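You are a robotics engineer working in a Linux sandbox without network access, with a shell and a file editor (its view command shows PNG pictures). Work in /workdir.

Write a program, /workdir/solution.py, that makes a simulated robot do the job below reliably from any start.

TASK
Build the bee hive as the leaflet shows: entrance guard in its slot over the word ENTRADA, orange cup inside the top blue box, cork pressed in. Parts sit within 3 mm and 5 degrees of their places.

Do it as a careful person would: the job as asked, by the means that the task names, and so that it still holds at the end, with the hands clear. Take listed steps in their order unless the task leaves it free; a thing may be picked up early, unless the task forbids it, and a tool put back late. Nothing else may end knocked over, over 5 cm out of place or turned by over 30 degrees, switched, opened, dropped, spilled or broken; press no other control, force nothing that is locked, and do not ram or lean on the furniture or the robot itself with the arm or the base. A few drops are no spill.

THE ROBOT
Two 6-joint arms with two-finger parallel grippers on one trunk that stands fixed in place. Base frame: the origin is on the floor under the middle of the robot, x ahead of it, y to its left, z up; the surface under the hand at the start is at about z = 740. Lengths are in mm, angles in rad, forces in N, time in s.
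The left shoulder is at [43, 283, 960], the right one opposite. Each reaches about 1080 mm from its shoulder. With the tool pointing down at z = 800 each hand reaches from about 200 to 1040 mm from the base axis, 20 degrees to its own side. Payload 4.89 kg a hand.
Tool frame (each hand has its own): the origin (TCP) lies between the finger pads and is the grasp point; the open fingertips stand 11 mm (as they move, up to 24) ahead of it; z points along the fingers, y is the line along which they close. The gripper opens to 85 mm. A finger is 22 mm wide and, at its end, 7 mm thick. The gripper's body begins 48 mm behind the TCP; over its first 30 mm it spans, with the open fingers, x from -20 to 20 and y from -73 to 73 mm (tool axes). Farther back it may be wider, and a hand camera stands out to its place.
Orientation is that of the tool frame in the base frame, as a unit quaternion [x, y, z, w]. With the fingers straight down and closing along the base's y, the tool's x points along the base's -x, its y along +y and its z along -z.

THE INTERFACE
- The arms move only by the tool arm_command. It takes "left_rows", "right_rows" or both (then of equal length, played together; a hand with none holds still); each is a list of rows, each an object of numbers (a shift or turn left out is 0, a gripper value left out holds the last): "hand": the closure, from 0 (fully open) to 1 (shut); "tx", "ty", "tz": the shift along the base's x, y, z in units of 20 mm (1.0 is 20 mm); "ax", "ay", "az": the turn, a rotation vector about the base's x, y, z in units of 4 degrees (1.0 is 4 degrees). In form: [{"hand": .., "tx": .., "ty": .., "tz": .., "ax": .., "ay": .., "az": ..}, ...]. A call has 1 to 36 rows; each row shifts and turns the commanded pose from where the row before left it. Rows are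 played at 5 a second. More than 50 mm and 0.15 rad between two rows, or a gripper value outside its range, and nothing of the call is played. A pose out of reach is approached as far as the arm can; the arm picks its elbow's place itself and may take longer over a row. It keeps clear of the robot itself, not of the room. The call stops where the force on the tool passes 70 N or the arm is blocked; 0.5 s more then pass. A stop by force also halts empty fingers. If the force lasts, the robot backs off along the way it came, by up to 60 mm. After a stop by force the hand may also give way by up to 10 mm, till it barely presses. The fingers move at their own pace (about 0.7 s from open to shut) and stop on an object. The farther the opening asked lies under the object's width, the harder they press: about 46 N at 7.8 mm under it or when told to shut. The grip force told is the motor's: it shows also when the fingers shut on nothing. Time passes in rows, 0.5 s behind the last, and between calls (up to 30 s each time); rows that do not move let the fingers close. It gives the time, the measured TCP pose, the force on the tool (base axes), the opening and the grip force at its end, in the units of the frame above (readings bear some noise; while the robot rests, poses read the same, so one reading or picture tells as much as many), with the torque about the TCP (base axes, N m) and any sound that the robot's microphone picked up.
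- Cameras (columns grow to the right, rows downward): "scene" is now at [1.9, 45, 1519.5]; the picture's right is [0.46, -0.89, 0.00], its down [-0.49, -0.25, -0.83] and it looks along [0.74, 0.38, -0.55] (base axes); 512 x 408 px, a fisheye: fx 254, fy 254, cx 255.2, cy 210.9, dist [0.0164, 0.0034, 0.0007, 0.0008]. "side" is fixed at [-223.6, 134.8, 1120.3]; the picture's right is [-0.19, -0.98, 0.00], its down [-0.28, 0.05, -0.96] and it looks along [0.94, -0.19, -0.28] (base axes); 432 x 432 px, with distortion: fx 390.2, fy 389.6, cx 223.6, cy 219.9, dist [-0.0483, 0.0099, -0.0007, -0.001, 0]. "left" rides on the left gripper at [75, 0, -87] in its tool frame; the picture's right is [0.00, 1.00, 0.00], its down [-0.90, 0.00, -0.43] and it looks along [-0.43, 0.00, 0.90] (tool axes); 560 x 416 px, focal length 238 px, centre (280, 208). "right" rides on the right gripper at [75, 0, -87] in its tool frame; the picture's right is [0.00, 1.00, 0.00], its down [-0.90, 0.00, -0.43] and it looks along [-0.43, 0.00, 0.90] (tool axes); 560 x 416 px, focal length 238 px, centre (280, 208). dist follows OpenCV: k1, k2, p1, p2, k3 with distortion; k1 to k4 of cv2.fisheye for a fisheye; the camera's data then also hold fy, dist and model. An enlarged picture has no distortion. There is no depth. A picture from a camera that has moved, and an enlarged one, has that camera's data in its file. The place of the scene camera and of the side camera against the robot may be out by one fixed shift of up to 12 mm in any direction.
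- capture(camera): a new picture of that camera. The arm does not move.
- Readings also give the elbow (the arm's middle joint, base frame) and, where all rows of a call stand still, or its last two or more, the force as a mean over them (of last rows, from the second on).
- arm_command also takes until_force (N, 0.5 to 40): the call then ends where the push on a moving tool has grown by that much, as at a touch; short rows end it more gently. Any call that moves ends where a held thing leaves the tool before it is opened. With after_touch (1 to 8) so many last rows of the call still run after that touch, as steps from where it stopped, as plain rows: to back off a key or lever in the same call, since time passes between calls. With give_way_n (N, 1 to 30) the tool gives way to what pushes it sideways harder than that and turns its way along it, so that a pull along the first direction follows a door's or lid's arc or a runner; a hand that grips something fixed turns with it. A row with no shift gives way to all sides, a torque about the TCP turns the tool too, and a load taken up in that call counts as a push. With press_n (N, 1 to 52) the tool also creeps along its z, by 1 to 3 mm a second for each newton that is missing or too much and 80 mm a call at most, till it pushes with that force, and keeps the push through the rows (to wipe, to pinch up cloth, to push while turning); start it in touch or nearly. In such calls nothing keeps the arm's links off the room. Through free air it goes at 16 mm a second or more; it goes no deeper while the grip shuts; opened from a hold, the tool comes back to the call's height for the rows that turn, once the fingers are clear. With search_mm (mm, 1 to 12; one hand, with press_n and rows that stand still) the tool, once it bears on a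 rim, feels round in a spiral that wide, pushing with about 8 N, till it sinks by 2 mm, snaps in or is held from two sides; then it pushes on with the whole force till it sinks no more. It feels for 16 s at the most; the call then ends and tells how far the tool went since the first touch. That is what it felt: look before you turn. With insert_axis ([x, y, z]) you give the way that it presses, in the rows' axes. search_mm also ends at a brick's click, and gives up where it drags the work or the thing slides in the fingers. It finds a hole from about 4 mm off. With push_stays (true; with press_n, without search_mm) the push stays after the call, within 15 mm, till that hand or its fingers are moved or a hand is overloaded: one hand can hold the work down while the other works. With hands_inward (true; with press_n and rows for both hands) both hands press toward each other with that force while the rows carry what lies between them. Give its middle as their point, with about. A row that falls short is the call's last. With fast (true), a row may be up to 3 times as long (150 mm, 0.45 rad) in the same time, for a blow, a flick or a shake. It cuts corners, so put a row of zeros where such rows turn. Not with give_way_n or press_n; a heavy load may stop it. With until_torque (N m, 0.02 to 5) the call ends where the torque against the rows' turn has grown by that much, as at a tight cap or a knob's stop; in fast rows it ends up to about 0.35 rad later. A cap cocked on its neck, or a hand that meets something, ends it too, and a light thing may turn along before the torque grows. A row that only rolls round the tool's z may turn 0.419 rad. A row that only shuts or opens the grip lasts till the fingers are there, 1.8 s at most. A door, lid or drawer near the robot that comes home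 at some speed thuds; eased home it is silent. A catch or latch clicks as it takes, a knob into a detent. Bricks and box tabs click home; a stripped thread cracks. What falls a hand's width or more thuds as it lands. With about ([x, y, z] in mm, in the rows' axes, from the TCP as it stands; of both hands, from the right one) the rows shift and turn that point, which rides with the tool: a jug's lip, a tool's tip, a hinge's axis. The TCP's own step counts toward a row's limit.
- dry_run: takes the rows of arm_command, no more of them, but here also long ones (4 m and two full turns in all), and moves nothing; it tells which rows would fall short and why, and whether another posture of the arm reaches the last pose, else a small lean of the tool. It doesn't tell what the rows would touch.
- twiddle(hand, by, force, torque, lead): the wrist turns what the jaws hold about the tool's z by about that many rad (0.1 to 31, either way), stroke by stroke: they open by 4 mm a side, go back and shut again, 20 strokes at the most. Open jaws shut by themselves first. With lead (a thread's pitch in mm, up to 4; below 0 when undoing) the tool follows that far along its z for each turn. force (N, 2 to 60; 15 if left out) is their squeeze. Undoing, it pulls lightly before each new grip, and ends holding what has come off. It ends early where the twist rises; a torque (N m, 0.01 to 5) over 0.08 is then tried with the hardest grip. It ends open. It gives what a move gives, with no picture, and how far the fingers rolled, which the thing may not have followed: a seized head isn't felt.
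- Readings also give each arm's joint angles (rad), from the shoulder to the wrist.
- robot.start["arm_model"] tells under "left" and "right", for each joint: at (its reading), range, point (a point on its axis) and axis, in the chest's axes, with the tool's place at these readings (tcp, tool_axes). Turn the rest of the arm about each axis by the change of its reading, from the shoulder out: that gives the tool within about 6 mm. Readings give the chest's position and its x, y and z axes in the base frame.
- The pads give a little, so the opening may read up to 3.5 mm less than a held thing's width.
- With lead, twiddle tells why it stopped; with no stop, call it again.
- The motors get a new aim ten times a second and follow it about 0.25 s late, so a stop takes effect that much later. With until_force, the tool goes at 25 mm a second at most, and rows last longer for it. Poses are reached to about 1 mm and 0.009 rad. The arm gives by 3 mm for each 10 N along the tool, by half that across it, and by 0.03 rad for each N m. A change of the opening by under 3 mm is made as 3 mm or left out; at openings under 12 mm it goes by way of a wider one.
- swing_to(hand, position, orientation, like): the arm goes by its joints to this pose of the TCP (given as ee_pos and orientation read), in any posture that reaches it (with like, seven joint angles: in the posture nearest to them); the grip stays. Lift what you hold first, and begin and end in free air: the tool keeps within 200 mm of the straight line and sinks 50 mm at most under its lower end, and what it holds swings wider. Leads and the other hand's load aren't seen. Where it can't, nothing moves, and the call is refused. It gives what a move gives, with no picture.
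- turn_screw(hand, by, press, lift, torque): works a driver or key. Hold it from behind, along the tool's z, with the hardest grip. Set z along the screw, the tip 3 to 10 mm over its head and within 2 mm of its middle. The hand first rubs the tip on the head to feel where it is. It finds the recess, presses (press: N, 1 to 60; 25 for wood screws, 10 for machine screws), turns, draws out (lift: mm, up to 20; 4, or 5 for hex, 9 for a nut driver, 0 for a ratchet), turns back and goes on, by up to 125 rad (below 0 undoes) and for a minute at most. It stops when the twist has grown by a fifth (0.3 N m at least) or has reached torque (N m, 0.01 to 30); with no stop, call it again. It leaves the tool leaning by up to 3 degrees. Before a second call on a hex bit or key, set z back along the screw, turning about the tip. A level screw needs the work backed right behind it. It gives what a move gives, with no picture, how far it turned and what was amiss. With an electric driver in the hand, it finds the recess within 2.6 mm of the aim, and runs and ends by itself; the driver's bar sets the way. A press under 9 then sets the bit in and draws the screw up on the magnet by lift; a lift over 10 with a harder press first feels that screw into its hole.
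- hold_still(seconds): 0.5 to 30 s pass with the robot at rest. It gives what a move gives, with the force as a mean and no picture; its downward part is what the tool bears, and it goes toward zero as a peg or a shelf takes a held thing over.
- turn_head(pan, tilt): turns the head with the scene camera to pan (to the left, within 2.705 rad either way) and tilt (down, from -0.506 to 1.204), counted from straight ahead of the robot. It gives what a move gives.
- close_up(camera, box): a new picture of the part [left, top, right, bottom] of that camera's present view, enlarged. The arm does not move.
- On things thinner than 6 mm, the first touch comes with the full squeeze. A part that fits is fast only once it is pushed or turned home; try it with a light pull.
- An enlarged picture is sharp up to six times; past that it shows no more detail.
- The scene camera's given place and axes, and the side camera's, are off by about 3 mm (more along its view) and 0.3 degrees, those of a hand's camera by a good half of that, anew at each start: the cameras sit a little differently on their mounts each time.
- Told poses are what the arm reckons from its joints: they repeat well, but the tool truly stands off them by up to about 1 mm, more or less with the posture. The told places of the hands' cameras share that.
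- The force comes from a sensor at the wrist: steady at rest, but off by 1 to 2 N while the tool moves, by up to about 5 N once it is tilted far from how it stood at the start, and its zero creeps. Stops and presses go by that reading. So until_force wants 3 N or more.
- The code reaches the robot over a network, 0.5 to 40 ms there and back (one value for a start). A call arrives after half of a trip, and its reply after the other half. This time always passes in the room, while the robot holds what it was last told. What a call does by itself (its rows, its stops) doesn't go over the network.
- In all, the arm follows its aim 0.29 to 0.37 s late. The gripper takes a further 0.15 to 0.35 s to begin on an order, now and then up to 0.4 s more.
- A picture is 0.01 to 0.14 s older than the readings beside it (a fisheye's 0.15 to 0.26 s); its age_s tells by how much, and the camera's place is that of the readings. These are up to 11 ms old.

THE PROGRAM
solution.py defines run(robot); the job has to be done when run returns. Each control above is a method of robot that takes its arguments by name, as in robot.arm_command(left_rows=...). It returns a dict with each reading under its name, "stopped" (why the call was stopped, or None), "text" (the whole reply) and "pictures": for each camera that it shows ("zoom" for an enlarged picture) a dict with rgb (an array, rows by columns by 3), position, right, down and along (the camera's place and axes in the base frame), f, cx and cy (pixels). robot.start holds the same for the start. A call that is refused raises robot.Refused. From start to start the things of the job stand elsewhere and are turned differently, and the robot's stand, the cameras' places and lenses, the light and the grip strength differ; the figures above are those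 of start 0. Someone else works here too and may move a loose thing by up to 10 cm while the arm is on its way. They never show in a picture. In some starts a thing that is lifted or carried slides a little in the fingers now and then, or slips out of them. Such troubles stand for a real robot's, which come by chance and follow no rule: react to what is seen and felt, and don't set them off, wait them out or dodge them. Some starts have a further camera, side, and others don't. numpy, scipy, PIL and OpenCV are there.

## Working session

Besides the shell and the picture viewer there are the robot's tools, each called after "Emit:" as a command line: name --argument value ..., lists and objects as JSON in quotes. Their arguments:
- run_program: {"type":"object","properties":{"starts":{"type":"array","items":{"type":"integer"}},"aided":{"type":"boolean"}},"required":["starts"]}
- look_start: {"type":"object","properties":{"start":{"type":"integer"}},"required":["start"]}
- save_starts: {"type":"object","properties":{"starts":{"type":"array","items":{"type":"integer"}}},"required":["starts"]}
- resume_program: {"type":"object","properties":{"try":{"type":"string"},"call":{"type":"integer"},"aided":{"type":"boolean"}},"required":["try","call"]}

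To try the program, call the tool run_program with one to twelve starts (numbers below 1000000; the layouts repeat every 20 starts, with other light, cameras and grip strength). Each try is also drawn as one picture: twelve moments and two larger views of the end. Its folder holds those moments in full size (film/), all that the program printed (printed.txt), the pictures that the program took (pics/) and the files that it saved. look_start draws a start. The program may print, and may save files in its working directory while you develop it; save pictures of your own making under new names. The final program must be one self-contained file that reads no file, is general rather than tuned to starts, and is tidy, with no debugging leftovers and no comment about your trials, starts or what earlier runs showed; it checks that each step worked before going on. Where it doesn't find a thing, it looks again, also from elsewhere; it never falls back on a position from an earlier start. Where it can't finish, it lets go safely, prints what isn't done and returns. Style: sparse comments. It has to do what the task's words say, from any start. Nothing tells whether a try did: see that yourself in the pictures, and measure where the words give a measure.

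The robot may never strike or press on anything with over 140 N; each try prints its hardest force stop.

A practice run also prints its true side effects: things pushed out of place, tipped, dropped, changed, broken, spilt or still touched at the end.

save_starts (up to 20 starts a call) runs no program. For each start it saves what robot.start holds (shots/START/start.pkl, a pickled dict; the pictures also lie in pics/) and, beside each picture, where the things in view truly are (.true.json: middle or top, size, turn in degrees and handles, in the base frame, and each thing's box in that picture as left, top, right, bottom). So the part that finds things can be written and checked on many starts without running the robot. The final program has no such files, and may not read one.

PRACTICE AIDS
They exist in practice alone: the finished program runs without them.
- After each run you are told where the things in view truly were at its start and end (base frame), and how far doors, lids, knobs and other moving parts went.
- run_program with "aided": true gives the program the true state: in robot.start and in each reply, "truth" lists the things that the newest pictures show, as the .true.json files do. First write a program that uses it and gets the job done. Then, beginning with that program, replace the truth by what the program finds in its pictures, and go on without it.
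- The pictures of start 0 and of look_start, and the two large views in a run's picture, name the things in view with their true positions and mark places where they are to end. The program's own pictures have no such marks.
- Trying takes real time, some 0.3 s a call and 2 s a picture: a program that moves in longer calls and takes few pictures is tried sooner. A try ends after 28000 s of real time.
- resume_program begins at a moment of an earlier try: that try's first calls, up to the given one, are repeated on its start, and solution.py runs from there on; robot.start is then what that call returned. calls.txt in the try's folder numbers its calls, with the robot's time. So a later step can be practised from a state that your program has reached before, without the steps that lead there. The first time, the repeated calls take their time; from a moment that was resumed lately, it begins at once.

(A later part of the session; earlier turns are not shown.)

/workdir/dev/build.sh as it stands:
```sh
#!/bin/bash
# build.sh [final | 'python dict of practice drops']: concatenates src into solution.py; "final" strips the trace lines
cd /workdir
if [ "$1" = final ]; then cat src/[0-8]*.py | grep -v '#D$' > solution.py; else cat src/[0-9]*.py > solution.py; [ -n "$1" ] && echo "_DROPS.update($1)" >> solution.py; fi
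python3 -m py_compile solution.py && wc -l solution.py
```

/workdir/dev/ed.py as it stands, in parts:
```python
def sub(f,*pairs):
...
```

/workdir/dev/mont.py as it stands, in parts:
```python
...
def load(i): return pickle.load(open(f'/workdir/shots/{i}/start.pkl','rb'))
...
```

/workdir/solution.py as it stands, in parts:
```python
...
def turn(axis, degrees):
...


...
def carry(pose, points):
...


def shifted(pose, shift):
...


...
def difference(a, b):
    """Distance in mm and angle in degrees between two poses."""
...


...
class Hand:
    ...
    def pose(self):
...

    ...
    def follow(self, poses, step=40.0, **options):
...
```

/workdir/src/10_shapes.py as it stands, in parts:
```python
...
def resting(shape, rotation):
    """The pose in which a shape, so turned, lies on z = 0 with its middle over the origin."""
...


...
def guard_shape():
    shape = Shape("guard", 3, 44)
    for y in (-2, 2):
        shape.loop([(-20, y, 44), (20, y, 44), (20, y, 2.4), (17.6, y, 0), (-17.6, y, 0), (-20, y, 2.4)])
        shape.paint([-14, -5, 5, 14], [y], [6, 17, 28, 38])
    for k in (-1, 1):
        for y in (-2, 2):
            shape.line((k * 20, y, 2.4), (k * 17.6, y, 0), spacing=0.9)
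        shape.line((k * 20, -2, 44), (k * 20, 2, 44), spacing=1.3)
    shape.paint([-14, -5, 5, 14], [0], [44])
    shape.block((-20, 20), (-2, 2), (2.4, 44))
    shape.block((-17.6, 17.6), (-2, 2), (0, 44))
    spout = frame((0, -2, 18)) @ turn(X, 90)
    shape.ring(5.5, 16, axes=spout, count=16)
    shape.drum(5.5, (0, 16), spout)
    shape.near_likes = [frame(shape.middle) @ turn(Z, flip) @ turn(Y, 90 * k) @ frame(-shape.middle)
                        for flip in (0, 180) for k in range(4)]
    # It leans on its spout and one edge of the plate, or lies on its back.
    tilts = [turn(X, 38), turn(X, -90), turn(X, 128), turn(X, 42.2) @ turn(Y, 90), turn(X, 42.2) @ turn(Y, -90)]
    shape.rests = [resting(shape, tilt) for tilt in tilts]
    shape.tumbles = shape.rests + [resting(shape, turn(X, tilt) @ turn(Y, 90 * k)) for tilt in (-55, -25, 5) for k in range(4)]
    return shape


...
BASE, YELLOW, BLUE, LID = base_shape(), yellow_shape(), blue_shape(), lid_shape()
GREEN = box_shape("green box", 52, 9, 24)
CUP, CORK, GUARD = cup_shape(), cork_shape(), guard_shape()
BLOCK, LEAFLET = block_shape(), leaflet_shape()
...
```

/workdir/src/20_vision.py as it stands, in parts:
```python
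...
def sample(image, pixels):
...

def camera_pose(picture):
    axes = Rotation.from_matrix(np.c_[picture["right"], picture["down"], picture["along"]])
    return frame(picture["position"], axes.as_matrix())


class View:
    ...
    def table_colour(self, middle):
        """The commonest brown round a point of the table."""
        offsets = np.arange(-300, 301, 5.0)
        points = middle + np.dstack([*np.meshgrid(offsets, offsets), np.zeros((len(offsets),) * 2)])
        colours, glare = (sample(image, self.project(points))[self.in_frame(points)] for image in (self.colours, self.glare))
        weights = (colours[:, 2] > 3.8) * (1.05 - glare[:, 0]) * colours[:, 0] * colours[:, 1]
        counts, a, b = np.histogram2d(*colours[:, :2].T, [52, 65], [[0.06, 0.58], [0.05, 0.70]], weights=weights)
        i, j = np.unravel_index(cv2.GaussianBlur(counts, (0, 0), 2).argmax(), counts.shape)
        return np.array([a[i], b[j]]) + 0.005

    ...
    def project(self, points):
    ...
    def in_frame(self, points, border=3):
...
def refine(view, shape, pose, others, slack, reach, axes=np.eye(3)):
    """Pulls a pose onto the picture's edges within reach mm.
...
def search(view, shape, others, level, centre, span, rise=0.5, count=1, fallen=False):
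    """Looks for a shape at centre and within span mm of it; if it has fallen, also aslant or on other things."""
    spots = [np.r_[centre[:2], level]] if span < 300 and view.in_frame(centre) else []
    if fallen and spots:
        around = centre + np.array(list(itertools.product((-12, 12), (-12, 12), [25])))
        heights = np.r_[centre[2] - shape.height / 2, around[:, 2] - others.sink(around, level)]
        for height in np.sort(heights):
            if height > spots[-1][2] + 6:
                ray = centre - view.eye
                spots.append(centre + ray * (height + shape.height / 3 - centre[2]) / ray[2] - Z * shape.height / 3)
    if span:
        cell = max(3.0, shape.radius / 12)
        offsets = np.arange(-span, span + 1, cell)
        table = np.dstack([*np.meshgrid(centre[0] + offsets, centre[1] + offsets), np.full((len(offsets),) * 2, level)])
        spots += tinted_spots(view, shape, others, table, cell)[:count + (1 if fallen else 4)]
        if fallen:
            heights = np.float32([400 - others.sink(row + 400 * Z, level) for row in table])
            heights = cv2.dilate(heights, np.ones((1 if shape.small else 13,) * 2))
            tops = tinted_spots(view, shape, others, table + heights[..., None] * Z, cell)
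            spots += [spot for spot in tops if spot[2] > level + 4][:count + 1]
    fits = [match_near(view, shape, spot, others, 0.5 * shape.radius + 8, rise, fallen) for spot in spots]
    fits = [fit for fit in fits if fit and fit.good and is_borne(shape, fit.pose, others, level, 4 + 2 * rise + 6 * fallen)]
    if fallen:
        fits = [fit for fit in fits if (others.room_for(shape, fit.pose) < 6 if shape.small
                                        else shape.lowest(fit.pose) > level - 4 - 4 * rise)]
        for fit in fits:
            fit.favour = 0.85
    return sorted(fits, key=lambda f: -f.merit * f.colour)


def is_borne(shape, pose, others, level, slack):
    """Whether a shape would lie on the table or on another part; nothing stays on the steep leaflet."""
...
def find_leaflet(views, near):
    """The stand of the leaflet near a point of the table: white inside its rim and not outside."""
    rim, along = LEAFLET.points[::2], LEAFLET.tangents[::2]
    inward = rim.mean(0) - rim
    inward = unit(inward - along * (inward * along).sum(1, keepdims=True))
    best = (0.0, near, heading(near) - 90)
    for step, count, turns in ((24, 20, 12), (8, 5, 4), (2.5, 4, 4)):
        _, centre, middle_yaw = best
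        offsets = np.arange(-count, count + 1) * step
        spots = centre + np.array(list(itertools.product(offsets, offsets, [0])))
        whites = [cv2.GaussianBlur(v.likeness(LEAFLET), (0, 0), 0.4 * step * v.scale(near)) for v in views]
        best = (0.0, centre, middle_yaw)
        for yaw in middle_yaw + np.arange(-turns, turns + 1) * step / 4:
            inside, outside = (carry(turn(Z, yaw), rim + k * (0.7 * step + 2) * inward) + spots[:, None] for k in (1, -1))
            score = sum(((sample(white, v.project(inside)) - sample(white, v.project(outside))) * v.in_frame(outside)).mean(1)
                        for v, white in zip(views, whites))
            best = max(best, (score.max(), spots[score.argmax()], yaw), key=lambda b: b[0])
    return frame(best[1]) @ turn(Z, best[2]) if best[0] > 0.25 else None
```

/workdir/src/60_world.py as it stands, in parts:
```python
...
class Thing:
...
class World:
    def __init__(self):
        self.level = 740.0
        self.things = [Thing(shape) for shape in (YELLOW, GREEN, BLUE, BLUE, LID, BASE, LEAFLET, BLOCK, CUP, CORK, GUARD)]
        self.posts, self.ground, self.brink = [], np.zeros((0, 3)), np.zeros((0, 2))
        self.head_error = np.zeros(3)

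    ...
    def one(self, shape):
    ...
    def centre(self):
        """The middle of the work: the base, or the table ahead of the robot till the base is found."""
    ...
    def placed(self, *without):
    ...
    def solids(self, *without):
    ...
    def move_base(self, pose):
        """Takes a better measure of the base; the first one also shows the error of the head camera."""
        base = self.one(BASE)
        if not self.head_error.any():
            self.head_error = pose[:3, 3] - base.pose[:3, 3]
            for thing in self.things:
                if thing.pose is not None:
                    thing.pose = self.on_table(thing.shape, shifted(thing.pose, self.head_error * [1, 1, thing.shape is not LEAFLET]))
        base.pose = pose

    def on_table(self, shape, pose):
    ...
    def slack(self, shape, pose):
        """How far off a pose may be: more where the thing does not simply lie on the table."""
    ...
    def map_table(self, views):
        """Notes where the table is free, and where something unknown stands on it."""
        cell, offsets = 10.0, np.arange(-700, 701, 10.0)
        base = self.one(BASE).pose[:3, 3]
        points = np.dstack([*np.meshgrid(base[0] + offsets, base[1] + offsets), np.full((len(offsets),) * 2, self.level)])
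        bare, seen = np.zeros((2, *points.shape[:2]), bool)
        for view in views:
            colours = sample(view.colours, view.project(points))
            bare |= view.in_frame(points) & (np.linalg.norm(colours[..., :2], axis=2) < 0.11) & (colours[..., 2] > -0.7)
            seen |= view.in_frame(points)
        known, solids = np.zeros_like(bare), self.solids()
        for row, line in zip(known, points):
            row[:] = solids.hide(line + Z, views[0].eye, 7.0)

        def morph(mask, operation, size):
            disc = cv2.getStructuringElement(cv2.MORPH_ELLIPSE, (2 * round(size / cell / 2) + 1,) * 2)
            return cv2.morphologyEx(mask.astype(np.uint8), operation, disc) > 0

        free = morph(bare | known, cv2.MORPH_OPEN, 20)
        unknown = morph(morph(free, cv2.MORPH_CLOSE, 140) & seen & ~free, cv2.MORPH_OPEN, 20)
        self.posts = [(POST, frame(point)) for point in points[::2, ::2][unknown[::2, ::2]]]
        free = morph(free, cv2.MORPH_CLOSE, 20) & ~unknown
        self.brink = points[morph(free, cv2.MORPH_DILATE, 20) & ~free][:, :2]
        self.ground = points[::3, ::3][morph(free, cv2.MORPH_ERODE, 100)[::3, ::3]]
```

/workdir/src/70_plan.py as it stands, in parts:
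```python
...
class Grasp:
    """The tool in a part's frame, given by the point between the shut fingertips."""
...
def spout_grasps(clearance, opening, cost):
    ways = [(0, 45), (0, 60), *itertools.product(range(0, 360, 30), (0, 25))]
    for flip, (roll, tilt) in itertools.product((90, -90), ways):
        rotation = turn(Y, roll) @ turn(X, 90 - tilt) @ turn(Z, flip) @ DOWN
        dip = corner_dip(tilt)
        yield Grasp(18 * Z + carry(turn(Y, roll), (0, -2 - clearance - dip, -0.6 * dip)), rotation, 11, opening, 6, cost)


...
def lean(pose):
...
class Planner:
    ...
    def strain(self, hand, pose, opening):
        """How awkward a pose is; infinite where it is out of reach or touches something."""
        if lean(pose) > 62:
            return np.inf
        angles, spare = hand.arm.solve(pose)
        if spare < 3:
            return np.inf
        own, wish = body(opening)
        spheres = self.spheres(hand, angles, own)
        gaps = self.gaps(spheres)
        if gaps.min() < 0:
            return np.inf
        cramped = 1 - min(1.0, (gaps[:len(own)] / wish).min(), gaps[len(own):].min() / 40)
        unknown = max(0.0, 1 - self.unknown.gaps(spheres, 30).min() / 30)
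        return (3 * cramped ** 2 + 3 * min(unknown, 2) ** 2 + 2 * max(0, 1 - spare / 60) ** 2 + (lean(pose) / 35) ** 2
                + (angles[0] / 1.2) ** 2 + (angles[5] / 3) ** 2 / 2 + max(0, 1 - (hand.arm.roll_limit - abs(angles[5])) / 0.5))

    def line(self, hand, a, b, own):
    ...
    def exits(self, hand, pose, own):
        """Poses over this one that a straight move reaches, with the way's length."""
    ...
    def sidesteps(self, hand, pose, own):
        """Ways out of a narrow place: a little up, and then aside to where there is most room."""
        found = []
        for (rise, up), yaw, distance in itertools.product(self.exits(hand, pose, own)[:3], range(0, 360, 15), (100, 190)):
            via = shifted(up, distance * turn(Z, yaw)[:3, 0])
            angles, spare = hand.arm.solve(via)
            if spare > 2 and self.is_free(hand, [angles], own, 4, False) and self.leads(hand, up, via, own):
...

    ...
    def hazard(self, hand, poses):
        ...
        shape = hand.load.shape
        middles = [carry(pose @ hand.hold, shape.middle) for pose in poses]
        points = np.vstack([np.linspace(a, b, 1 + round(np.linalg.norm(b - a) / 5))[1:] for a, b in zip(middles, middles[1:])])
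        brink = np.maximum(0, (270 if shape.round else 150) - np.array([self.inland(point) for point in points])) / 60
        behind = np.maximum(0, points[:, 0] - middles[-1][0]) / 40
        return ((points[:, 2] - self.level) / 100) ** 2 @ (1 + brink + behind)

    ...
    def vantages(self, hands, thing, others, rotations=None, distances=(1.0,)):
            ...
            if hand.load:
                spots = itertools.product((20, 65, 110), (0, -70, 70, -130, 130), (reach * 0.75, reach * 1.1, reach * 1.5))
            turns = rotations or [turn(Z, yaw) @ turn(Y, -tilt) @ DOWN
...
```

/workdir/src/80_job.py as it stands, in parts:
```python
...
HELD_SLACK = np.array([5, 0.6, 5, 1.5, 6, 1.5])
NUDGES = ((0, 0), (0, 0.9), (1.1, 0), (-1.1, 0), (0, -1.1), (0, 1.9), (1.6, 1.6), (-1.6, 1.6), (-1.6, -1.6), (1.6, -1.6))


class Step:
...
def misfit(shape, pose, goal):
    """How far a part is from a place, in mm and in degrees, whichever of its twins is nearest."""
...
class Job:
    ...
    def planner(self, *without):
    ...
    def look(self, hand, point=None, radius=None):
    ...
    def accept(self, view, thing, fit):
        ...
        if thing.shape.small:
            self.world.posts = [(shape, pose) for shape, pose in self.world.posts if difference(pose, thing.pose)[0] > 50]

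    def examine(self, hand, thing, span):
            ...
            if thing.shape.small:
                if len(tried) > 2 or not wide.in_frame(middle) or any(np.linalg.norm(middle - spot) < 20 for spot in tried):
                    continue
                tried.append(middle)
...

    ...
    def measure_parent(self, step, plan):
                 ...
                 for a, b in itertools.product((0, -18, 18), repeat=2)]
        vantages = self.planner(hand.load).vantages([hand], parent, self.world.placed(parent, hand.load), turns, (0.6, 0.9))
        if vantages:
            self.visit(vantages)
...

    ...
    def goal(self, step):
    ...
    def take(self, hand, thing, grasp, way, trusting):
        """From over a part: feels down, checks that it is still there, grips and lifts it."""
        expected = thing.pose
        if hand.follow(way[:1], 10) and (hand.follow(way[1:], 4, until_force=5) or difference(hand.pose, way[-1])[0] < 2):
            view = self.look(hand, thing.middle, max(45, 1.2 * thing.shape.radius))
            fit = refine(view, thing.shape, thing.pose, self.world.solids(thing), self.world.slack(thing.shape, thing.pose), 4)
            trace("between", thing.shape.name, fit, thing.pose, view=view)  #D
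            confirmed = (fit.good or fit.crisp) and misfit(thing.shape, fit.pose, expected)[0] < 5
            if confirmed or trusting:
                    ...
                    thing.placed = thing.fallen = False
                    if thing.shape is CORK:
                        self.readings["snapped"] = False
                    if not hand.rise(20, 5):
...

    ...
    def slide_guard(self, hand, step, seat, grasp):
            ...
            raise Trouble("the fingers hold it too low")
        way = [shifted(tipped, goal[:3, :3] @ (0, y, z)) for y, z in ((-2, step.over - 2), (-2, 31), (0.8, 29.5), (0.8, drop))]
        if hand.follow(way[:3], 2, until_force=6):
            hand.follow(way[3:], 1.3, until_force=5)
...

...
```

```bash
cd /workdir && cat > /tmp/e.py <<'E'
exec(open('/workdir/dev/ed.py').read())
sub('10_shapes.py',"""    shape.tumbles = shape.rests + [resting(shape, turn(X, tilt) @ turn(Y, 90 * k)) for tilt in (-55, -25, 5) for k in range(4)]
""","""    shape.tumbles = shape.rests + [resting(shape, turn(X, tilt) @ turn(Y, 90 * k))
                                   for tilt in (-55, -25, 5) for k in range(4)]
""")
sub('20_vision.py',"""        colours, glare = (sample(image, self.project(points))[self.in_frame(points)] for image in (self.colours, self.glare))
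""","""        pixels, shown = self.project(points), self.in_frame(points)
        colours, glare = sample(self.colours, pixels)[shown], sample(self.glare, pixels)[shown]
""",
"""    fits = [fit for fit in fits if fit and fit.good and is_borne(shape, fit.pose, others, level, 4 + 2 * rise + 6 * fallen)]
""","""    slack = 4 + 2 * rise + 6 * fallen
    fits = [fit for fit in fits if fit and fit.good and is_borne(shape, fit.pose, others, level, slack)]
""",
"""            inside, outside = (carry(turn(Z, yaw), rim + k * (0.7 * step + 2) * inward) + spots[:, None] for k in (1, -1))
            score = sum(((sample(white, v.project(inside)) - sample(white, v.project(outside))) * v.in_frame(outside)).mean(1)
                        for v, white in zip(views, whites))
""","""            inside, outside = (carry(turn(Z, yaw), rim + k * margin) + spots[:, None] for k in (1, -1))
            score = sum((sample(white, v.project(inside)) - sample(white, v.project(outside))) * v.in_frame(outside)
                        for v, white in zip(views, whites)).mean(1)
""","""        best = (0.0, centre, middle_yaw)
""","""        best, margin = (0.0, centre, middle_yaw), (0.7 * step + 2) * inward
""")
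sub('60_world.py',"""        self.things = [Thing(shape) for shape in (YELLOW, GREEN, BLUE, BLUE, LID, BASE, LEAFLET, BLOCK, CUP, CORK, GUARD)]
""","""        self.things = list(map(Thing, (YELLOW, GREEN, BLUE, BLUE, LID, BASE, LEAFLET, BLOCK, CUP, CORK, GUARD)))
""","""                    thing.pose = self.on_table(thing.shape, shifted(thing.pose, self.head_error * [1, 1, thing.shape is not LEAFLET]))
""","""                    thing.pose = self.on_table(thing.shape, shifted(thing.pose, self.head_error))
""","""        points = np.dstack([*np.meshgrid(base[0] + offsets, base[1] + offsets), np.full((len(offsets),) * 2, self.level)])
""","""        points = level_grid(np.r_[base[:2], self.level], offsets)
""")
sub('20_vision.py',"""        offsets = np.arange(-300, 301, 5.0)
        points = middle + np.dstack([*np.meshgrid(offsets, offsets), np.zeros((len(offsets),) * 2)])
""","""        points = level_grid(middle, np.arange(-300, 301, 5.0))
""","""        offsets = np.arange(-span, span + 1, cell)
        table = np.dstack([*np.meshgrid(centre[0] + offsets, centre[1] + offsets), np.full((len(offsets),) * 2, level)])
""","""        table = level_grid(np.r_[centre[:2], level], np.arange(-span, span + 1, cell))
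""","""def camera_pose(picture):""","""def level_grid(middle, offsets):
    return middle + np.dstack([*np.meshgrid(offsets, offsets), np.zeros((len(offsets),) * 2)])


def camera_pose(picture):""")
sub('60_world.py',"""        cell, offsets = 10.0, np.arange(-700, 701, 10.0)
        base = self.one(BASE).pose[:3, 3]
        points = level_grid(np.r_[base[:2], self.level], offsets)
""","""        cell = 10.0
        points = level_grid(np.r_[self.centre[:2], self.level], np.arange(-700, 701, cell))
""")
sub('70_plan.py',"""        yield Grasp(18 * Z + carry(turn(Y, roll), (0, -2 - clearance - dip, -0.6 * dip)), rotation, 11, opening, 6, cost)
""","""        tips = 18 * Z + carry(turn(Y, roll), (0, -2 - clearance - dip, -0.6 * dip))
        yield Grasp(tips, rotation, 11, opening, 6, cost)
""","""        return (3 * cramped ** 2 + 3 * min(unknown, 2) ** 2 + 2 * max(0, 1 - spare / 60) ** 2 + (lean(pose) / 35) ** 2
                + (angles[0] / 1.2) ** 2 + (angles[5] / 3) ** 2 / 2 + max(0, 1 - (hand.arm.roll_limit - abs(angles[5])) / 0.5))
""","""        swing, roll = angles[0], abs(angles[5])
        return (3 * cramped ** 2 + 3 * min(unknown, 2) ** 2 + 2 * max(0, 1 - spare / 60) ** 2 + (lean(pose) / 35) ** 2
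                + (swing / 1.2) ** 2 + (roll / 3) ** 2 / 2 + max(0, 1 - (hand.arm.roll_limit - roll) / 0.5))
""","""        found = []
        for (rise, up), yaw, distance in itertools.product(self.exits(hand, pose, own)[:3], range(0, 360, 15), (100, 190)):
""","""        found, exits = [], self.exits(hand, pose, own)[:3]
        for (rise, up), yaw, distance in itertools.product(exits, range(0, 360, 15), (100, 190)):
""","""        points = np.vstack([np.linspace(a, b, 1 + round(np.linalg.norm(b - a) / 5))[1:] for a, b in zip(middles, middles[1:])])
""","""        points = np.vstack([np.linspace(a, b, 1 + round(np.linalg.norm(b - a) / 5))[1:]
                            for a, b in zip(middles, middles[1:])])
""","""(0, -70, 70, -130, 130), (reach * 0.75, reach * 1.1, reach * 1.5))""","""(0, -70, 70, -130, 130), reach * np.array([0.75, 1.1, 1.5]))""")
sub('80_job.py',"""NUDGES = ((0, 0), (0, 0.9), (1.1, 0), (-1.1, 0), (0, -1.1), (0, 1.9), (1.6, 1.6), (-1.6, 1.6), (-1.6, -1.6), (1.6, -1.6))
""","""NUDGES = ((0, 0), (0, 0.9), (1.1, 0), (-1.1, 0), (0, -1.1), (0, 1.9),
          (1.6, 1.6), (-1.6, 1.6), (-1.6, -1.6), (1.6, -1.6))
""","""            self.world.posts = [(shape, pose) for shape, pose in self.world.posts if difference(pose, thing.pose)[0] > 50]
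""","""            self.world.posts = [post for post in self.world.posts if difference(post[1], thing.pose)[0] > 50]
""","""                if len(tried) > 2 or not wide.in_frame(middle) or any(np.linalg.norm(middle - spot) < 20 for spot in tried):
""","""                if len(tried) > 2 or not wide.in_frame(middle) or any(math.dist(middle, spot) < 20 for spot in tried):
""","""        vantages = self.planner(hand.load).vantages([hand], parent, self.world.placed(parent, hand.load), turns, (0.6, 0.9))
""","""        others = self.world.placed(parent, hand.load)
        vantages = self.planner(hand.load).vantages([hand], parent, others, turns, (0.6, 0.9))
""","""        if hand.follow(way[:1], 10) and (hand.follow(way[1:], 4, until_force=5) or difference(hand.pose, way[-1])[0] < 2):
            view = self.look(hand, thing.middle, max(45, 1.2 * thing.shape.radius))
            fit = refine(view, thing.shape, thing.pose, self.world.solids(thing), self.world.slack(thing.shape, thing.pose), 4)
""","""        arrived = hand.follow(way[:1], 10) and hand.follow(way[1:], 4, until_force=5)
        if arrived or difference(hand.pose, way[-1])[0] < 2:
            view = self.look(hand, thing.middle, max(45, 1.2 * shape.radius))
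            fit = refine(view, shape, expected, self.world.solids(thing), self.world.slack(shape, expected), 4)
""","""        expected = thing.pose
        arrived""","""        shape, expected = thing.shape, thing.pose
        arrived""","misfit(thing.shape, fit.pose, expected)[0] < 5","misfit(shape, fit.pose, expected)[0] < 5",
"""                    if thing.shape is CORK:
                        self.readings["snapped"] = False""","""                    if shape is CORK:
                        self.readings["snapped"] = False""",
"""        way = [shifted(tipped, goal[:3, :3] @ (0, y, z)) for y, z in ((-2, step.over - 2), (-2, 31), (0.8, 29.5), (0.8, drop))]
""","""        corners = (0, -2, step.over - 2), (0, -2, 31), (0, 0.8, 29.5), (0, 0.8, drop)
        way = [shifted(tipped, goal[:3, :3] @ corner) for corner in corners]
""")
E
python /tmp/e.py && dev/build.sh final && awk 'length>120{print FNR": "$0}' solution.py; sed -n '/def on_table/,/^$/p' solution.py; grep -n "LEAFLET" solution.py
```

```text
2251 solution.py
    def on_table(self, shape, pose):
        rest = max(shape.rests, key=lambda r: r[2, :3] @ pose[2, :3])
        return shifted(pose, Z * (self.level + rest[2, 3] - pose[2, 3]))

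375:BLOCK, LEAFLET = block_shape(), leaflet_shape()
465:    LEAFLET: ((-0.23, -0.22), 0.10, (0.0, 9)),
561:            depth = np.clip(hue @ tint / (tint @ tint), 1, 1 if shape in (GUARD, LEAFLET, BLOCK) else 2)
812:    parts = Solids([(other, place) for other, place in others.placed if other is not LEAFLET])
834:    rim, along = LEAFLET.points[::2], LEAFLET.tangents[::2]
842:        whites = [cv2.GaussianBlur(v.likeness(LEAFLET), (0, 0), 0.4 * step * v.scale(near)) for v in views]
1043:        self.things = list(map(Thing, (YELLOW, GREEN, BLUE, BLUE, LID, BASE, LEAFLET, BLOCK, CUP, CORK, GUARD)))
1067:        if thing.shape is LEAFLET:
1693:            if thing.placed or thing.shape in (BASE, LEAFLET) or thing in without or thing.pose is None:
```

```bash
cd /workdir && cp -r src backup/src_033 && cp solution.py backup/final_033.py && time timeout 560 python dev/q4.py 2>&1 | tail -22 | cut -c1-250
```

```text
0 46s yell:l-^78/0s guar:l-^101/0s gree:r-^120/0s blue:l[-182,105]^75/5s blue:r[0,-210]^75/4s cup:l[-75,130]^80/2s lid:r[0,-210]^76/5s cork:r-^292/3s
1 44s cup:stage yell:l-^78/0s guar:l-^123/0s gree:r-^120/0s blue:r[0,-150]^75/5s blue:l[0,210]^75/4s cup:r[0,-150]^76/2s lid:r[0,-150]^75/5s cork:l[0,120]^76/3s
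2 67s guar:stage yell:l-^213/0s guar:l-^123/0s gree:r-^120/0s blue:l[-90,156]^75/3s blue:r[0,-150]^76/4s cup:l[-150,0]^75/3s lid:r[0,-150]^75/5s cork:l[-150,0]^76/2s
3 29s yell:l-^78/0s guar:l-^123/0s gree:r-^120/0s blue:r[0,-150]^75/3s blue:l-^181/3s cup:l[0,150]^78/2s lid:r[0,-150]^75/3s cork:l-^262/2s
4 49s guar:stage yell:l-^78/0s guar:r-^123/0s gree:r-^120/0s blue:r[0,-150]^76/3s blue:r-^180/6s cup:r-^258/1s lid:r[0,-150]^75/2s cork:r-^262/2s
5 37s cork:stage yell:l-^78/0s guar:l-^123/0s gree:r-^120/0s blue:r[0,-150]^76/3s blue:l-^182/3s cup:l[0,150]^76/3s lid:r[0,-150]^76/5s cork:l[0,150]^76/2s
6 40s yell:l-^78/0s guar:l-^123/0s gree:r-^120/0s blue:l[0,150]^75/3s blue:r[0,-150]^75/6s cup:l[0,150]^77/2s lid:r[0,-150]^75/4s cork:l[0,150]^76/2s
7 35s yell:l-^79/0s guar:l-^123/0s gree:r-^120/0s blue:r-^180/4s blue:l-^182/3s cup:l[0,150]^75/2s lid:r[0,-150]^75/4s cork:l[0,150]^76/3s
8 36s yell:l-^78/0s guar:l-^119/0s gree:r-^120/0s blue:r[0,-150]^75/3s blue:l-^196/4s cup:l[0,150]^75/2s lid:r[0,-150]^75/4s cork:l[0,150]^77/3s
9 37s yell:l-^78/0s guar:l-^123/0s gree:r-^124/0s blue:r[0,-150]^76/5s blue:l[0,210]^75/3s cup:l[0,150]^76/2s lid:r[0,-150]^75/4s cork:l[0,150]^76/3s
10 53s guar:stage yell:l-^78/0s guar:r-^123/0s gree:r-^120/0s blue:r[-90,-156]^75/4s blue:l[0,150]^76/3s cup:l[0,150]^75/2s lid:r[0,-150]^75/5s cork:l[0,150]^80/3s
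11 52s guar:stage yell:l-^78/0s guar:l-^123/0s gree:r-^120/0s blue:r[-90,-156]^75/5s blue:l[0,150]^75/4s cup:l[0,150]^77/2s lid:r[0,-150]^75/4s cork:r[-150,0]^76/3s
12 43s yell:l-^78/0s guar:l-^123/0s gree:r-^120/0s blue:r-^180/5s blue:l[0,150]^75/3s cup:l[0,150]^80/3s lid:r[0,-150]^75/4s cork:l-^251/3s
13 41s yell:l-^78/0s guar:l-^123/0s gree:r-^120/0s blue:l[0,150]^75/4s blue:r-^181/5s cup:r-^228/3s lid:r[0,-150]^75/4s cork:l[0,150]^76/3s
14 48s guar:stage yell:l-^78/0s guar:r-^123/0s gree:r-^120/0s blue:r[0,-150]^76/3s blue:l[0,150]^76/4s cup:l[0,150]^76/2s lid:r[0,-150]^75/5s cork:l[0,120]^76/2s
15 40s yell:l-^78/0s guar:l-^123/0s gree:r-^124/0s blue:r[0,-150]^75/4s blue:l[0,150]^75/4s cup:l[-130,75]^75/3s lid:r[0,-150]^75/3s cork:l[0,150]^76/3s
16 47s guar:stage yell:l-^78/0s guar:l-^123/0s gree:r-^120/0s blue:l[0,150]^75/2s blue:r[0,-150]^75/5s cup:l[0,150]^75/2s lid:r[0,-210]^79/4s cork:r[-130,75]^76/3s
17 37s yell:l-^78/0s guar:l-^123/0s gree:r-^124/0s blue:l[-90,156]^75/3s blue:r[0,-150]^75/4s cup:l[0,150]^76/2s lid:r[0,-150]^75/4s cork:l[0,120]^76/3s
18 50s cork:stage yell:l-^78/0s guar:l-^123/0s gree:r-^120/0s blue:r[0,180]^75/5s blue:r[0,-150]^75/5s cup:r[-130,-75]^75/3s lid:r[0,-210]^75/6s cork:r[0,150]^76/4s
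19 64s cork:stage yell:r-^79/0s guar:l-^123/0s gree:r-^124/0s blue:r[-90,156]^75/4s blue:r-^186/4s cup:r[0,180]^75/3s lid:r[0,-210]^75/2s cork:stage cork:r[0,150]^76/3s
real	7m37.749s
user	14m43.713s
sys	0m5.660s
```

Emit:
run_program --starts '[1025,1026,1027,1028,1029,1030]'

```text
start 1025: the program ran to its end; ended at 744 s after 340 calls; force stops 0; side effects: none; picture: runs/033_start1025/film.png
truly, at the start (base frame, mm): entrance guard middle [904.0, 431.0, 753.0], turned -123.0 degrees; brood box middle [894.0, 152.0, 766.0], turned -91.0 degrees; upper brood box middle [845.0, -132.0, 766.0], turned 18.0 degrees; honey super middle [682.0, 165.0, 761.0], turned 46.0 degrees; honey super middle [669.0, -219.0, 761.0], turned -112.0 degrees; feeder cup middle [689.0, 317.0, 753.0], turned 84.0 degrees; hive lid middle [881.0, -308.0, 760.0], turned -15.0 degrees; vent cork middle [903.0, 26.0, 754.0], turned 101.0 degrees; feeder bottle middle [830.0, -595.0, 822.0], turned 180.0 degrees; parts block middle [835.0, 305.0, 748.0], turned -90.0 degrees
truly, at the end (base frame, mm): entrance guard middle [712.0, 9.0, 799.0], turned -90.0 degrees; brood box middle [781.0, 10.0, 791.0], turned -90.0 degrees; upper brood box middle [785.0, 9.0, 836.0], turned 91.0 degrees; honey super middle [785.0, 9.0, 876.0], turned 90.0 degrees; honey super middle [785.0, 9.0, 911.0], turned -89.0 degrees; feeder cup middle [785.0, 10.0, 908.0], turned 39.0 degrees; hive lid middle [785.0, 10.0, 945.0], turned -90.0 degrees; vent cork middle [785.0, 10.0, 951.0], turned 81.0 degrees
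cork: stopped on the way
yellow box: in its place
guard: in its place
green box: in its place
blue box: in its place
blue box: in its place
cup: in its place
lid: stopped on the way
lid: stopped on the way
lid: in its place
cork: in its place

start 1026: the program ran to its end; ended at 484 s after 249 calls; force stops 0; side effects: none; picture: runs/033_start1026/film.png
truly, at the start (base frame, mm): entrance guard middle [606.0, 227.0, 753.0], turned -96.0 degrees; brood box middle [825.0, 81.0, 766.0], turned -79.0 degrees; upper brood box middle [800.0, -254.0, 766.0], turned -79.0 degrees; honey super middle [643.0, 69.0, 761.0], turned -95.0 degrees; honey super middle [606.0, -419.0, 761.0], turned 178.0 degrees; feeder cup middle [637.0, 304.0, 753.0], turned -61.0 degrees; hive lid middle [833.0, -428.0, 760.0], turned -171.0 degrees; vent cork middle [884.0, 222.0, 754.0], turned -120.0 degrees; parts block middle [785.0, 205.0, 748.0], turned -90.0 degrees; feeder bottle middle [780.0, -695.0, 822.0], turned -180.0 degrees
truly, at the end (base frame, mm): entrance guard middle [662.0, -91.0, 799.0], turned -90.0 degrees; brood box middle [731.0, -90.0, 791.0], turned -90.0 degrees; upper brood box middle [735.0, -90.0, 836.0], turned -90.0 degrees; honey super middle [734.0, -91.0, 876.0], turned -90.0 degrees; honey super middle [734.0, -90.0, 911.0], turned -90.0 degrees; feeder cup middle [734.0, -90.0, 908.0], turned -106.0 degrees; hive lid middle [735.0, -90.0, 945.0], turned -90.0 degrees; vent cork middle [735.0, -90.0, 951.0], turned -150.0 degrees
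yellow box: in its place
guard: in its place
green box: in its place
blue box: in its place
blue box: in its place
cup: in its place
lid: in its place
cork: in its place

start 1027: the program ran to its end; ended at 505 s after 261 calls; force stops 0; side effects: none; picture: runs/033_start1027/film.png
truly, at the start (base frame, mm): entrance guard middle [690.0, 276.0, 753.0], turned 179.0 degrees; brood box middle [846.0, 162.0, 766.0], turned 59.0 degrees; upper brood box middle [857.0, -143.0, 766.0], turned 74.0 degrees; honey super middle [653.0, 159.0, 761.0], turned -25.0 degrees; honey super middle [674.0, -166.0, 761.0], turned -110.0 degrees; feeder cup middle [767.0, 391.0, 753.0], turned -86.0 degrees; hive lid middle [805.0, -363.0, 760.0], turned -115.0 degrees; vent cork middle [717.0, 317.0, 754.0], turned 123.0 degrees; feeder bottle middle [830.0, -595.0, 822.0], turned 180.0 degrees; parts block middle [835.0, 305.0, 748.0], turned -90.0 degrees
truly, at the end (base frame, mm): entrance guard middle [712.0, 11.0, 799.0], turned -90.0 degrees; brood box middle [781.0, 10.0, 791.0], turned -90.0 degrees; upper brood box middle [785.0, 9.0, 836.0], turned 90.0 degrees; honey super middle [786.0, 10.0, 911.0], turned -90.0 degrees; honey super middle [785.0, 9.0, 876.0], turned -90.0 degrees; feeder cup middle [785.0, 9.0, 908.0], turned -147.0 degrees; hive lid middle [786.0, 9.0, 945.0], turned -90.0 degrees; vent cork middle [786.0, 9.0, 951.0], turned 93.0 degrees
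yellow box: in its place
guard: in its place
green box: in its place
blue box: in its place
blue box: in its place
cup: in its place
lid: in its place
cork: in its place

start 1028: the program ran to its end; ended at 467 s after 238 calls; force stops 0; side effects: none; picture: runs/033_start1028/film.png
truly, at the start (base frame, mm): entrance guard middle [997.0, 204.0, 753.0], turned -139.0 degrees; brood box middle [837.0, 168.0, 766.0], turned -95.0 degrees; upper brood box middle [817.0, -144.0, 766.0], turned -53.0 degrees; honey super middle [587.0, 130.0, 761.0], turned 5.0 degrees; honey super middle [640.0, -143.0, 761.0], turned -91.0 degrees; feeder cup middle [705.0, 395.0, 753.0], turned 8.0 degrees; hive lid middle [721.0, -341.0, 760.0], turned -44.0 degrees; vent cork middle [614.0, 258.0, 754.0], turned 141.0 degrees; feeder bottle middle [780.0, -595.0, 822.0], turned 180.0 degrees; parts block middle [785.0, 305.0, 748.0], turned -90.0 degrees; perch ring middle [655.0, -730.0, 747.0], turned -90.0 degrees
truly, at the end (base frame, mm): entrance guard middle [662.0, 10.0, 799.0], turned -90.0 degrees; brood box middle [732.0, 10.0, 791.0], turned -90.0 degrees; upper brood box middle [735.0, 10.0, 836.0], turned -90.0 degrees; honey super middle [736.0, 9.0, 911.0], turned -90.0 degrees; honey super middle [736.0, 10.0, 876.0], turned -90.0 degrees; feeder cup middle [736.0, 9.0, 908.0], turned -52.0 degrees; hive lid middle [735.0, 10.0, 945.0], turned -90.0 degrees; vent cork middle [735.0, 10.0, 951.0], turned 112.0 degrees
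yellow box: in its place
guard: in its place
green box: in its place
blue box: in its place
blue box: in its place
cup: in its place
lid: in its place
cork: in its place

start 1029: the program ran to its end; ended at 497 s after 244 calls; force stops 0; side effects: none; picture: runs/033_start1029/film.png
truly, at the start (base frame, mm): entrance guard middle [721.0, 325.0, 753.0], turned 33.0 degrees; brood box middle [774.0, 117.0, 766.0], turned -96.0 degrees; upper brood box middle [771.0, -212.0, 766.0], turned -91.0 degrees; honey super middle [585.0, 113.0, 761.0], turned -5.0 degrees; honey super middle [622.0, -202.0, 761.0], turned 85.0 degrees; feeder cup middle [647.0, 244.0, 753.0], turned 13.0 degrees; hive lid middle [705.0, -390.0, 760.0], turned -141.0 degrees; vent cork middle [778.0, 349.0, 754.0], turned -102.0 degrees; feeder bottle middle [780.0, -645.0, 822.0], turned 180.0 degrees; parts block middle [785.0, 255.0, 748.0], turned -90.0 degrees; perch ring middle [655.0, -780.0, 747.0], turned -90.0 degrees
truly, at the end (base frame, mm): entrance guard middle [662.0, -39.0, 799.0], turned -90.0 degrees; brood box middle [731.0, -40.0, 791.0], turned -90.0 degrees; upper brood box middle [735.0, -40.0, 836.0], turned -91.0 degrees; honey super middle [736.0, -40.0, 876.0], turned 89.0 degrees; honey super middle [736.0, -40.0, 911.0], turned 90.0 degrees; feeder cup middle [736.0, -40.0, 908.0], turned -32.0 degrees; hive lid middle [736.0, -40.0, 945.0], turned -91.0 degrees; vent cork middle [736.0, -40.0, 951.0], turned -132.0 degrees
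yellow box: in its place
guard: in its place
green box: in its place
blue box: in its place
blue box: in its place
cup: in its place
lid: in its place
cork: in its place

start 1030: the program ran to its end; ended at 982 s after 295 calls; force stops 0; side effects: none; picture: runs/033_start1030/film.png
truly, at the start (base frame, mm): entrance guard middle [858.0, -38.0, 753.0], turned 93.0 degrees; brood box middle [832.0, 129.0, 766.0], turned -94.0 degrees; upper brood box middle [777.0, -202.0, 766.0], turned -74.0 degrees; honey super middle [632.0, 171.0, 761.0], turned -68.0 degrees; honey super middle [598.0, -209.0, 761.0], turned 95.0 degrees; feeder cup middle [749.0, 347.0, 753.0], turned -96.0 degrees; hive lid middle [719.0, -386.0, 760.0], turned -47.0 degrees; vent cork middle [577.0, 299.0, 754.0], turned -114.0 degrees; parts block middle [785.0, 255.0, 748.0], turned -90.0 degrees; feeder bottle middle [780.0, -645.0, 822.0], turned -180.0 degrees
truly, at the end (base frame, mm): entrance guard middle [659.0, 242.0, 760.0], turned -2.0 degrees; brood box middle [738.0, 63.0, 805.0], turned 92.0 degrees; upper brood box middle [738.0, 119.0, 802.0], turned -89.0 degrees; honey super middle [736.0, 208.0, 802.0], turned -91.0 degrees; honey super middle [735.0, 172.0, 802.0], turned 88.0 degrees; feeder cup middle [630.0, 430.0, 758.0], turned 160.0 degrees; hive lid middle [753.0, -57.0, 792.0], turned -60.0 degrees; vent cork middle [577.0, 299.0, 754.0], turned -114.0 degrees
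yellow box: in its place
guard: in its place
green box: in its place
blue box: in its place
blue box: in its place
cup: it has left the fingers
cup: in its place
lid: stopped on the way
lid: no way to take it
lid: no way to take it
lid: no way to take it
lid: no way to take it
lid: no way to take it
lid: no way to take it
Stopped: the lid could not be put in its place
Not done: lid, cork
```

View /workdir/runs/033_start1030/film.png

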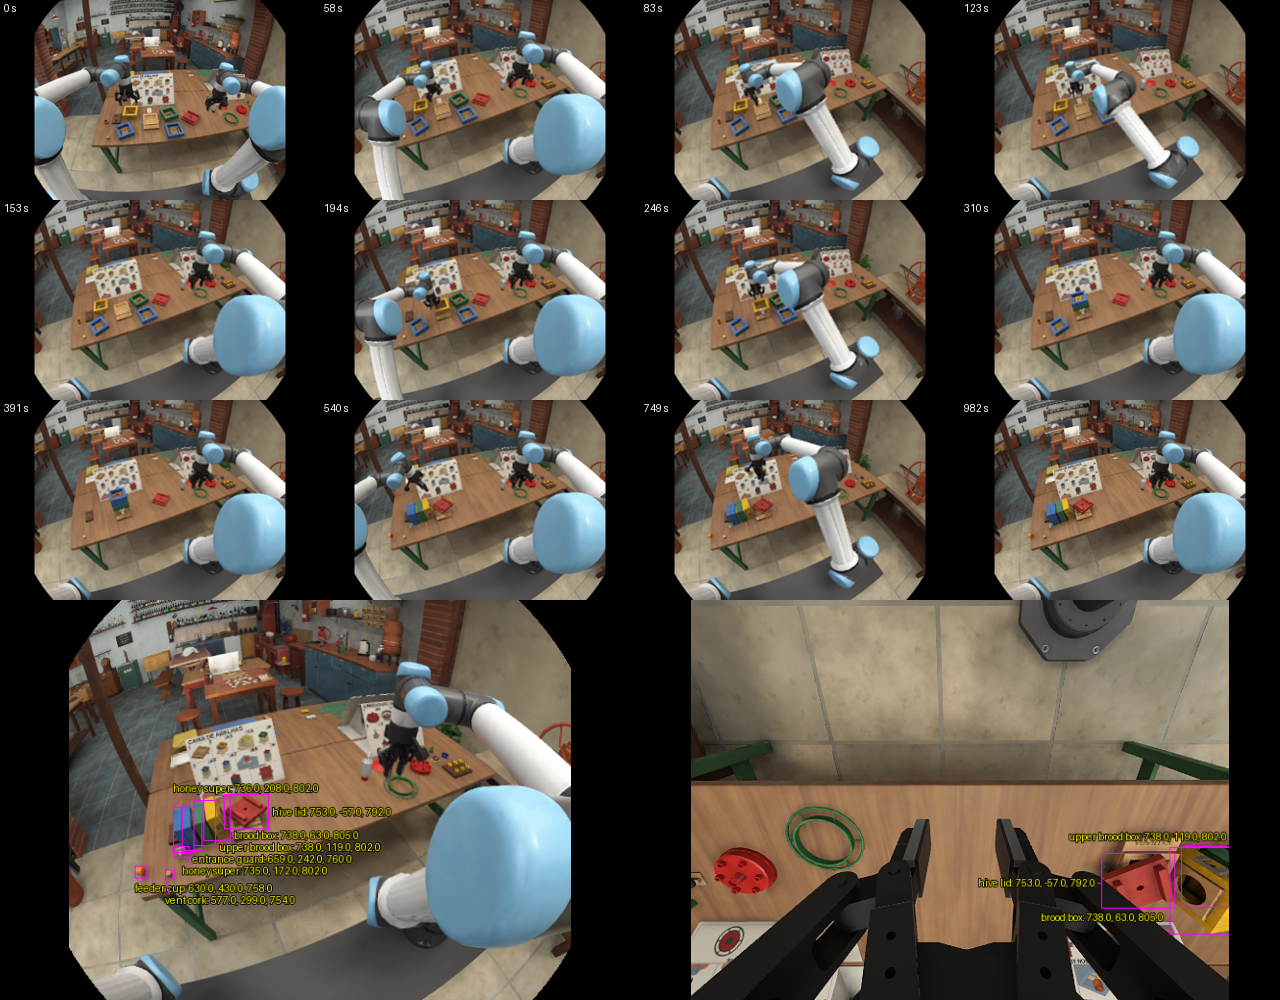

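```bash
cd /workdir && ls runs/033_start1030 runs/033_start1030/pics | tail -60; cat dev/calls.py; sed -n 235,300p runs/033_start1030/calls.txt | cut -c1-260
```

```text
249_zoom.json
249_zoom.png
256_right.json
256_right.png
258_zoom.json
258_zoom.png
262_right.json
262_right.png
265_zoom.json
265_zoom.png
269_zoom.json
269_zoom.png
274_zoom.json
274_zoom.png
276_zoom.json
276_zoom.png
278_zoom.json
278_zoom.png
285_zoom.json
285_zoom.png
288_zoom.json
288_zoom.png
290_zoom.json
290_zoom.png
293_left.json
293_left.png
296_left.json
296_left.png
298_left.json
298_left.png
302_right.json
302_right.png
306_zoom.json
306_zoom.png
308_zoom.json
308_zoom.png
310_zoom.json
310_zoom.png
313_right.json
313_right.png
315_right.json
315_right.png
319_right.json
319_right.png
321_right.json
321_right.png
325_zoom.json
325_zoom.png
327_zoom.json
327_zoom.png
329_zoom.json
329_zoom.png
331_right.json
331_right.png
334_right.json
334_right.png
336_right.json
336_right.png
339_right.json
339_right.png
# calls.py RUN a b : the calls of a run with their replies
import sys,glob,pickle,numpy as np
log=pickle.load(open(glob.glob('/workdir/runs/'+sys.argv[1]+'*')[0]+'/log.pkl','rb'))
for i in range(int(sys.argv[2]),int(sys.argv[3])+1):
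    n,k,r=log[i]
    if n!='arm_command': print(i,n); continue
    h='left' if 'left_rows' in k else 'right'; rows=k[h+'_rows']
    tot=np.array([[x.get(a,0) for a in ('tx','ty','tz')] for x in rows]).sum(0)*20
    print(i,h,len(rows),tot.round(1),rows[0].get('hand',''),{a:b for a,b in k.items() if 'rows' not in a},'t',r['time'],r[h+'_ee_pos'],r[h+'_ft_force'],r[h+'_wrist_torque'],'gap',r[h+'_finger_gap'],r.get('heard'),(r['stopped'] or '')[:int(sys.argv[4]) if len(sys.argv)>4 else 60])
235 470.6 s arm_command
236 473.7 s arm_command
237 475.6 s arm_command
238 475.6 s close_up
239 478.7 s arm_command
240 478.7 s close_up
241 479.6 s arm_command
242 479.6 s close_up
243 480.6 s arm_command
244 483.6 s arm_command
245 484.5 s arm_command
246 485.3 s arm_command
247 487.0 s arm_command
248 488.5 s arm_command
249 488.7 s close_up
250 492.5 s arm_command
251 492.6 s close_up
252 499.2 s arm_command
253 499.2 s close_up
254 505.4 s arm_command
255 510.6 s arm_command
256 510.6 s capture
257 540.0 s arm_command
258 540.0 s capture
259 565.9 s arm_command
260 565.9 s capture
261 601.4 s arm_command
262 606.7 s arm_command
263 606.8 s capture
264 639.8 s arm_command
265 641.1 s turn_head
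266 641.1 s close_up
267 642.4 s turn_head
268 642.5 s close_up
269 644.1 s turn_head
270 644.1 s close_up
271 678.3 s arm_command
272 678.3 s capture
273 710.0 s arm_command
274 710.0 s capture
275 748.8 s arm_command
276 751.6 s arm_command
277 751.7 s capture
278 786.3 s arm_command
279 786.4 s capture
280 822.6 s arm_command
281 824.0 s turn_head
282 824.0 s close_up
283 825.3 s turn_head
284 825.4 s close_up
285 827.0 s turn_head
286 827.0 s close_up
287 855.3 s arm_command
288 855.3 s capture
289 888.4 s arm_command
290 888.4 s capture
291 919.3 s arm_command
292 919.4 s capture
293 946.1 s arm_command
294 946.1 s capture
295 982.0 s arm_command
```

```bash
cd /workdir && python - <<'E'
import json,glob,cv2,numpy as np
fs=sorted(glob.glob('runs/033_start1030/pics/*.json'))
ims=[]
for f in fs:
    n=int(f.split('/')[-1][:3])
    if 265<=n<=302:
        d=json.load(open(f)); print(f.split('/')[-1],{k:d[k] for k in d if k in('position','along','time','age_s')})
        im=cv2.resize(cv2.imread(f[:-4]+'png'),(400,300)); cv2.putText(im,str(n),(5,20),0,0.7,(0,255,255),2); ims.append(im)
while len(ims)%4: ims.append(np.zeros_like(ims[0]))
cv2.imwrite('view/a.png',np.vstack([np.hstack(ims[i:i+4]) for i in range(0,len(ims),4)]))
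E
sed -n 205,235p runs/033_start1030/calls.txt | tr '\n' ';'; ls runs/033_start1030 runs/033_start1030/film
```

```text
265_zoom.json {'position': [655.3, -323.5, 876.3], 'along': [0.4216, 0.0958, -0.9017], 'age_s': 0.045}
269_zoom.json {'position': [654.9, -323.3, 896.2], 'along': [0.4223, 0.0943, -0.9016], 'age_s': 0.054}
274_zoom.json {'position': [661.6, -82.2, 1073.0], 'along': [0.4338, -0.0043, -0.9009], 'age_s': 0.049}
276_zoom.json {'position': [643.2, -84.6, 1069.9], 'along': [0.586, 0.0164, -0.8101], 'age_s': 0.051}
278_zoom.json {'position': [645.0, -85.6, 1071.3], 'along': [0.566, 0.0236, -0.8241], 'age_s': 0.034}
285_zoom.json {'position': [646.2, -85.0, 1083.1], 'along': [0.5659, 0.0196, -0.8243], 'age_s': 0.027}
288_zoom.json {'position': [715.5, -5.8, 1147.2], 'along': [0.2178, -0.3711, -0.9027], 'age_s': 0.038}
290_zoom.json {'position': [736.1, -79.8, 1147.1], 'along': [0.0027, 0.4312, -0.9022], 'age_s': 0.035}
293_left.json {'position': [665.3, 80.5, 1210.0], 'along': [0.3553, -0.6156, -0.7034], 'age_s': 0.025}
296_left.json {'position': [660.5, 126.0, 1080.3], 'along': [0.3523, -0.6233, -0.6982], 'age_s': 0.035}
298_left.json {'position': [763.5, 25.7, 1112.6], 'along': [-0.3736, -0.2198, -0.9012], 'age_s': 0.033}
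302_right.json {'position': [608.5, -64.0, 1080.6], 'along': [0.623, 0.3516, -0.6988], 'age_s': 0.04}
205 425.0 s arm_command;206 428.5 s arm_command;207 428.5 s capture;208 431.0 s arm_command;209 431.0 s capture;210 432.0 s arm_command;211 434.9 s arm_command;212 434.9 s close_up;213 436.8 s arm_command;214 438.3 s arm_command;215 438.3 s close_up;216 441.7 s arm_command;217 444.1 s arm_command;218 445.9 s arm_command;219 446.8 s arm_command;220 448.9 s arm_command;221 448.9 s capture;222 452.0 s arm_command;223 452.0 s close_up;224 453.2 s arm_command;225 457.1 s arm_command;226 458.6 s arm_command;227 458.6 s capture;228 459.6 s arm_command;229 462.5 s arm_command;230 462.5 s close_up;231 464.4 s arm_command;232 465.9 s arm_command;233 465.9 s close_up;234 469.2 s arm_command;235 470.6 s arm_command;runs/033_start1030:
calls.txt
film
film.png
pics
printed.txt
solution.py

runs/033_start1030/film:
00_0s.png
01_58s.png
02_83s.png
03_123s.png
04_153s.png
05_194s.png
06_246s.png
07_310s.png
08_391s.png
09_540s.png
10_749s.png
11_982s.png
```

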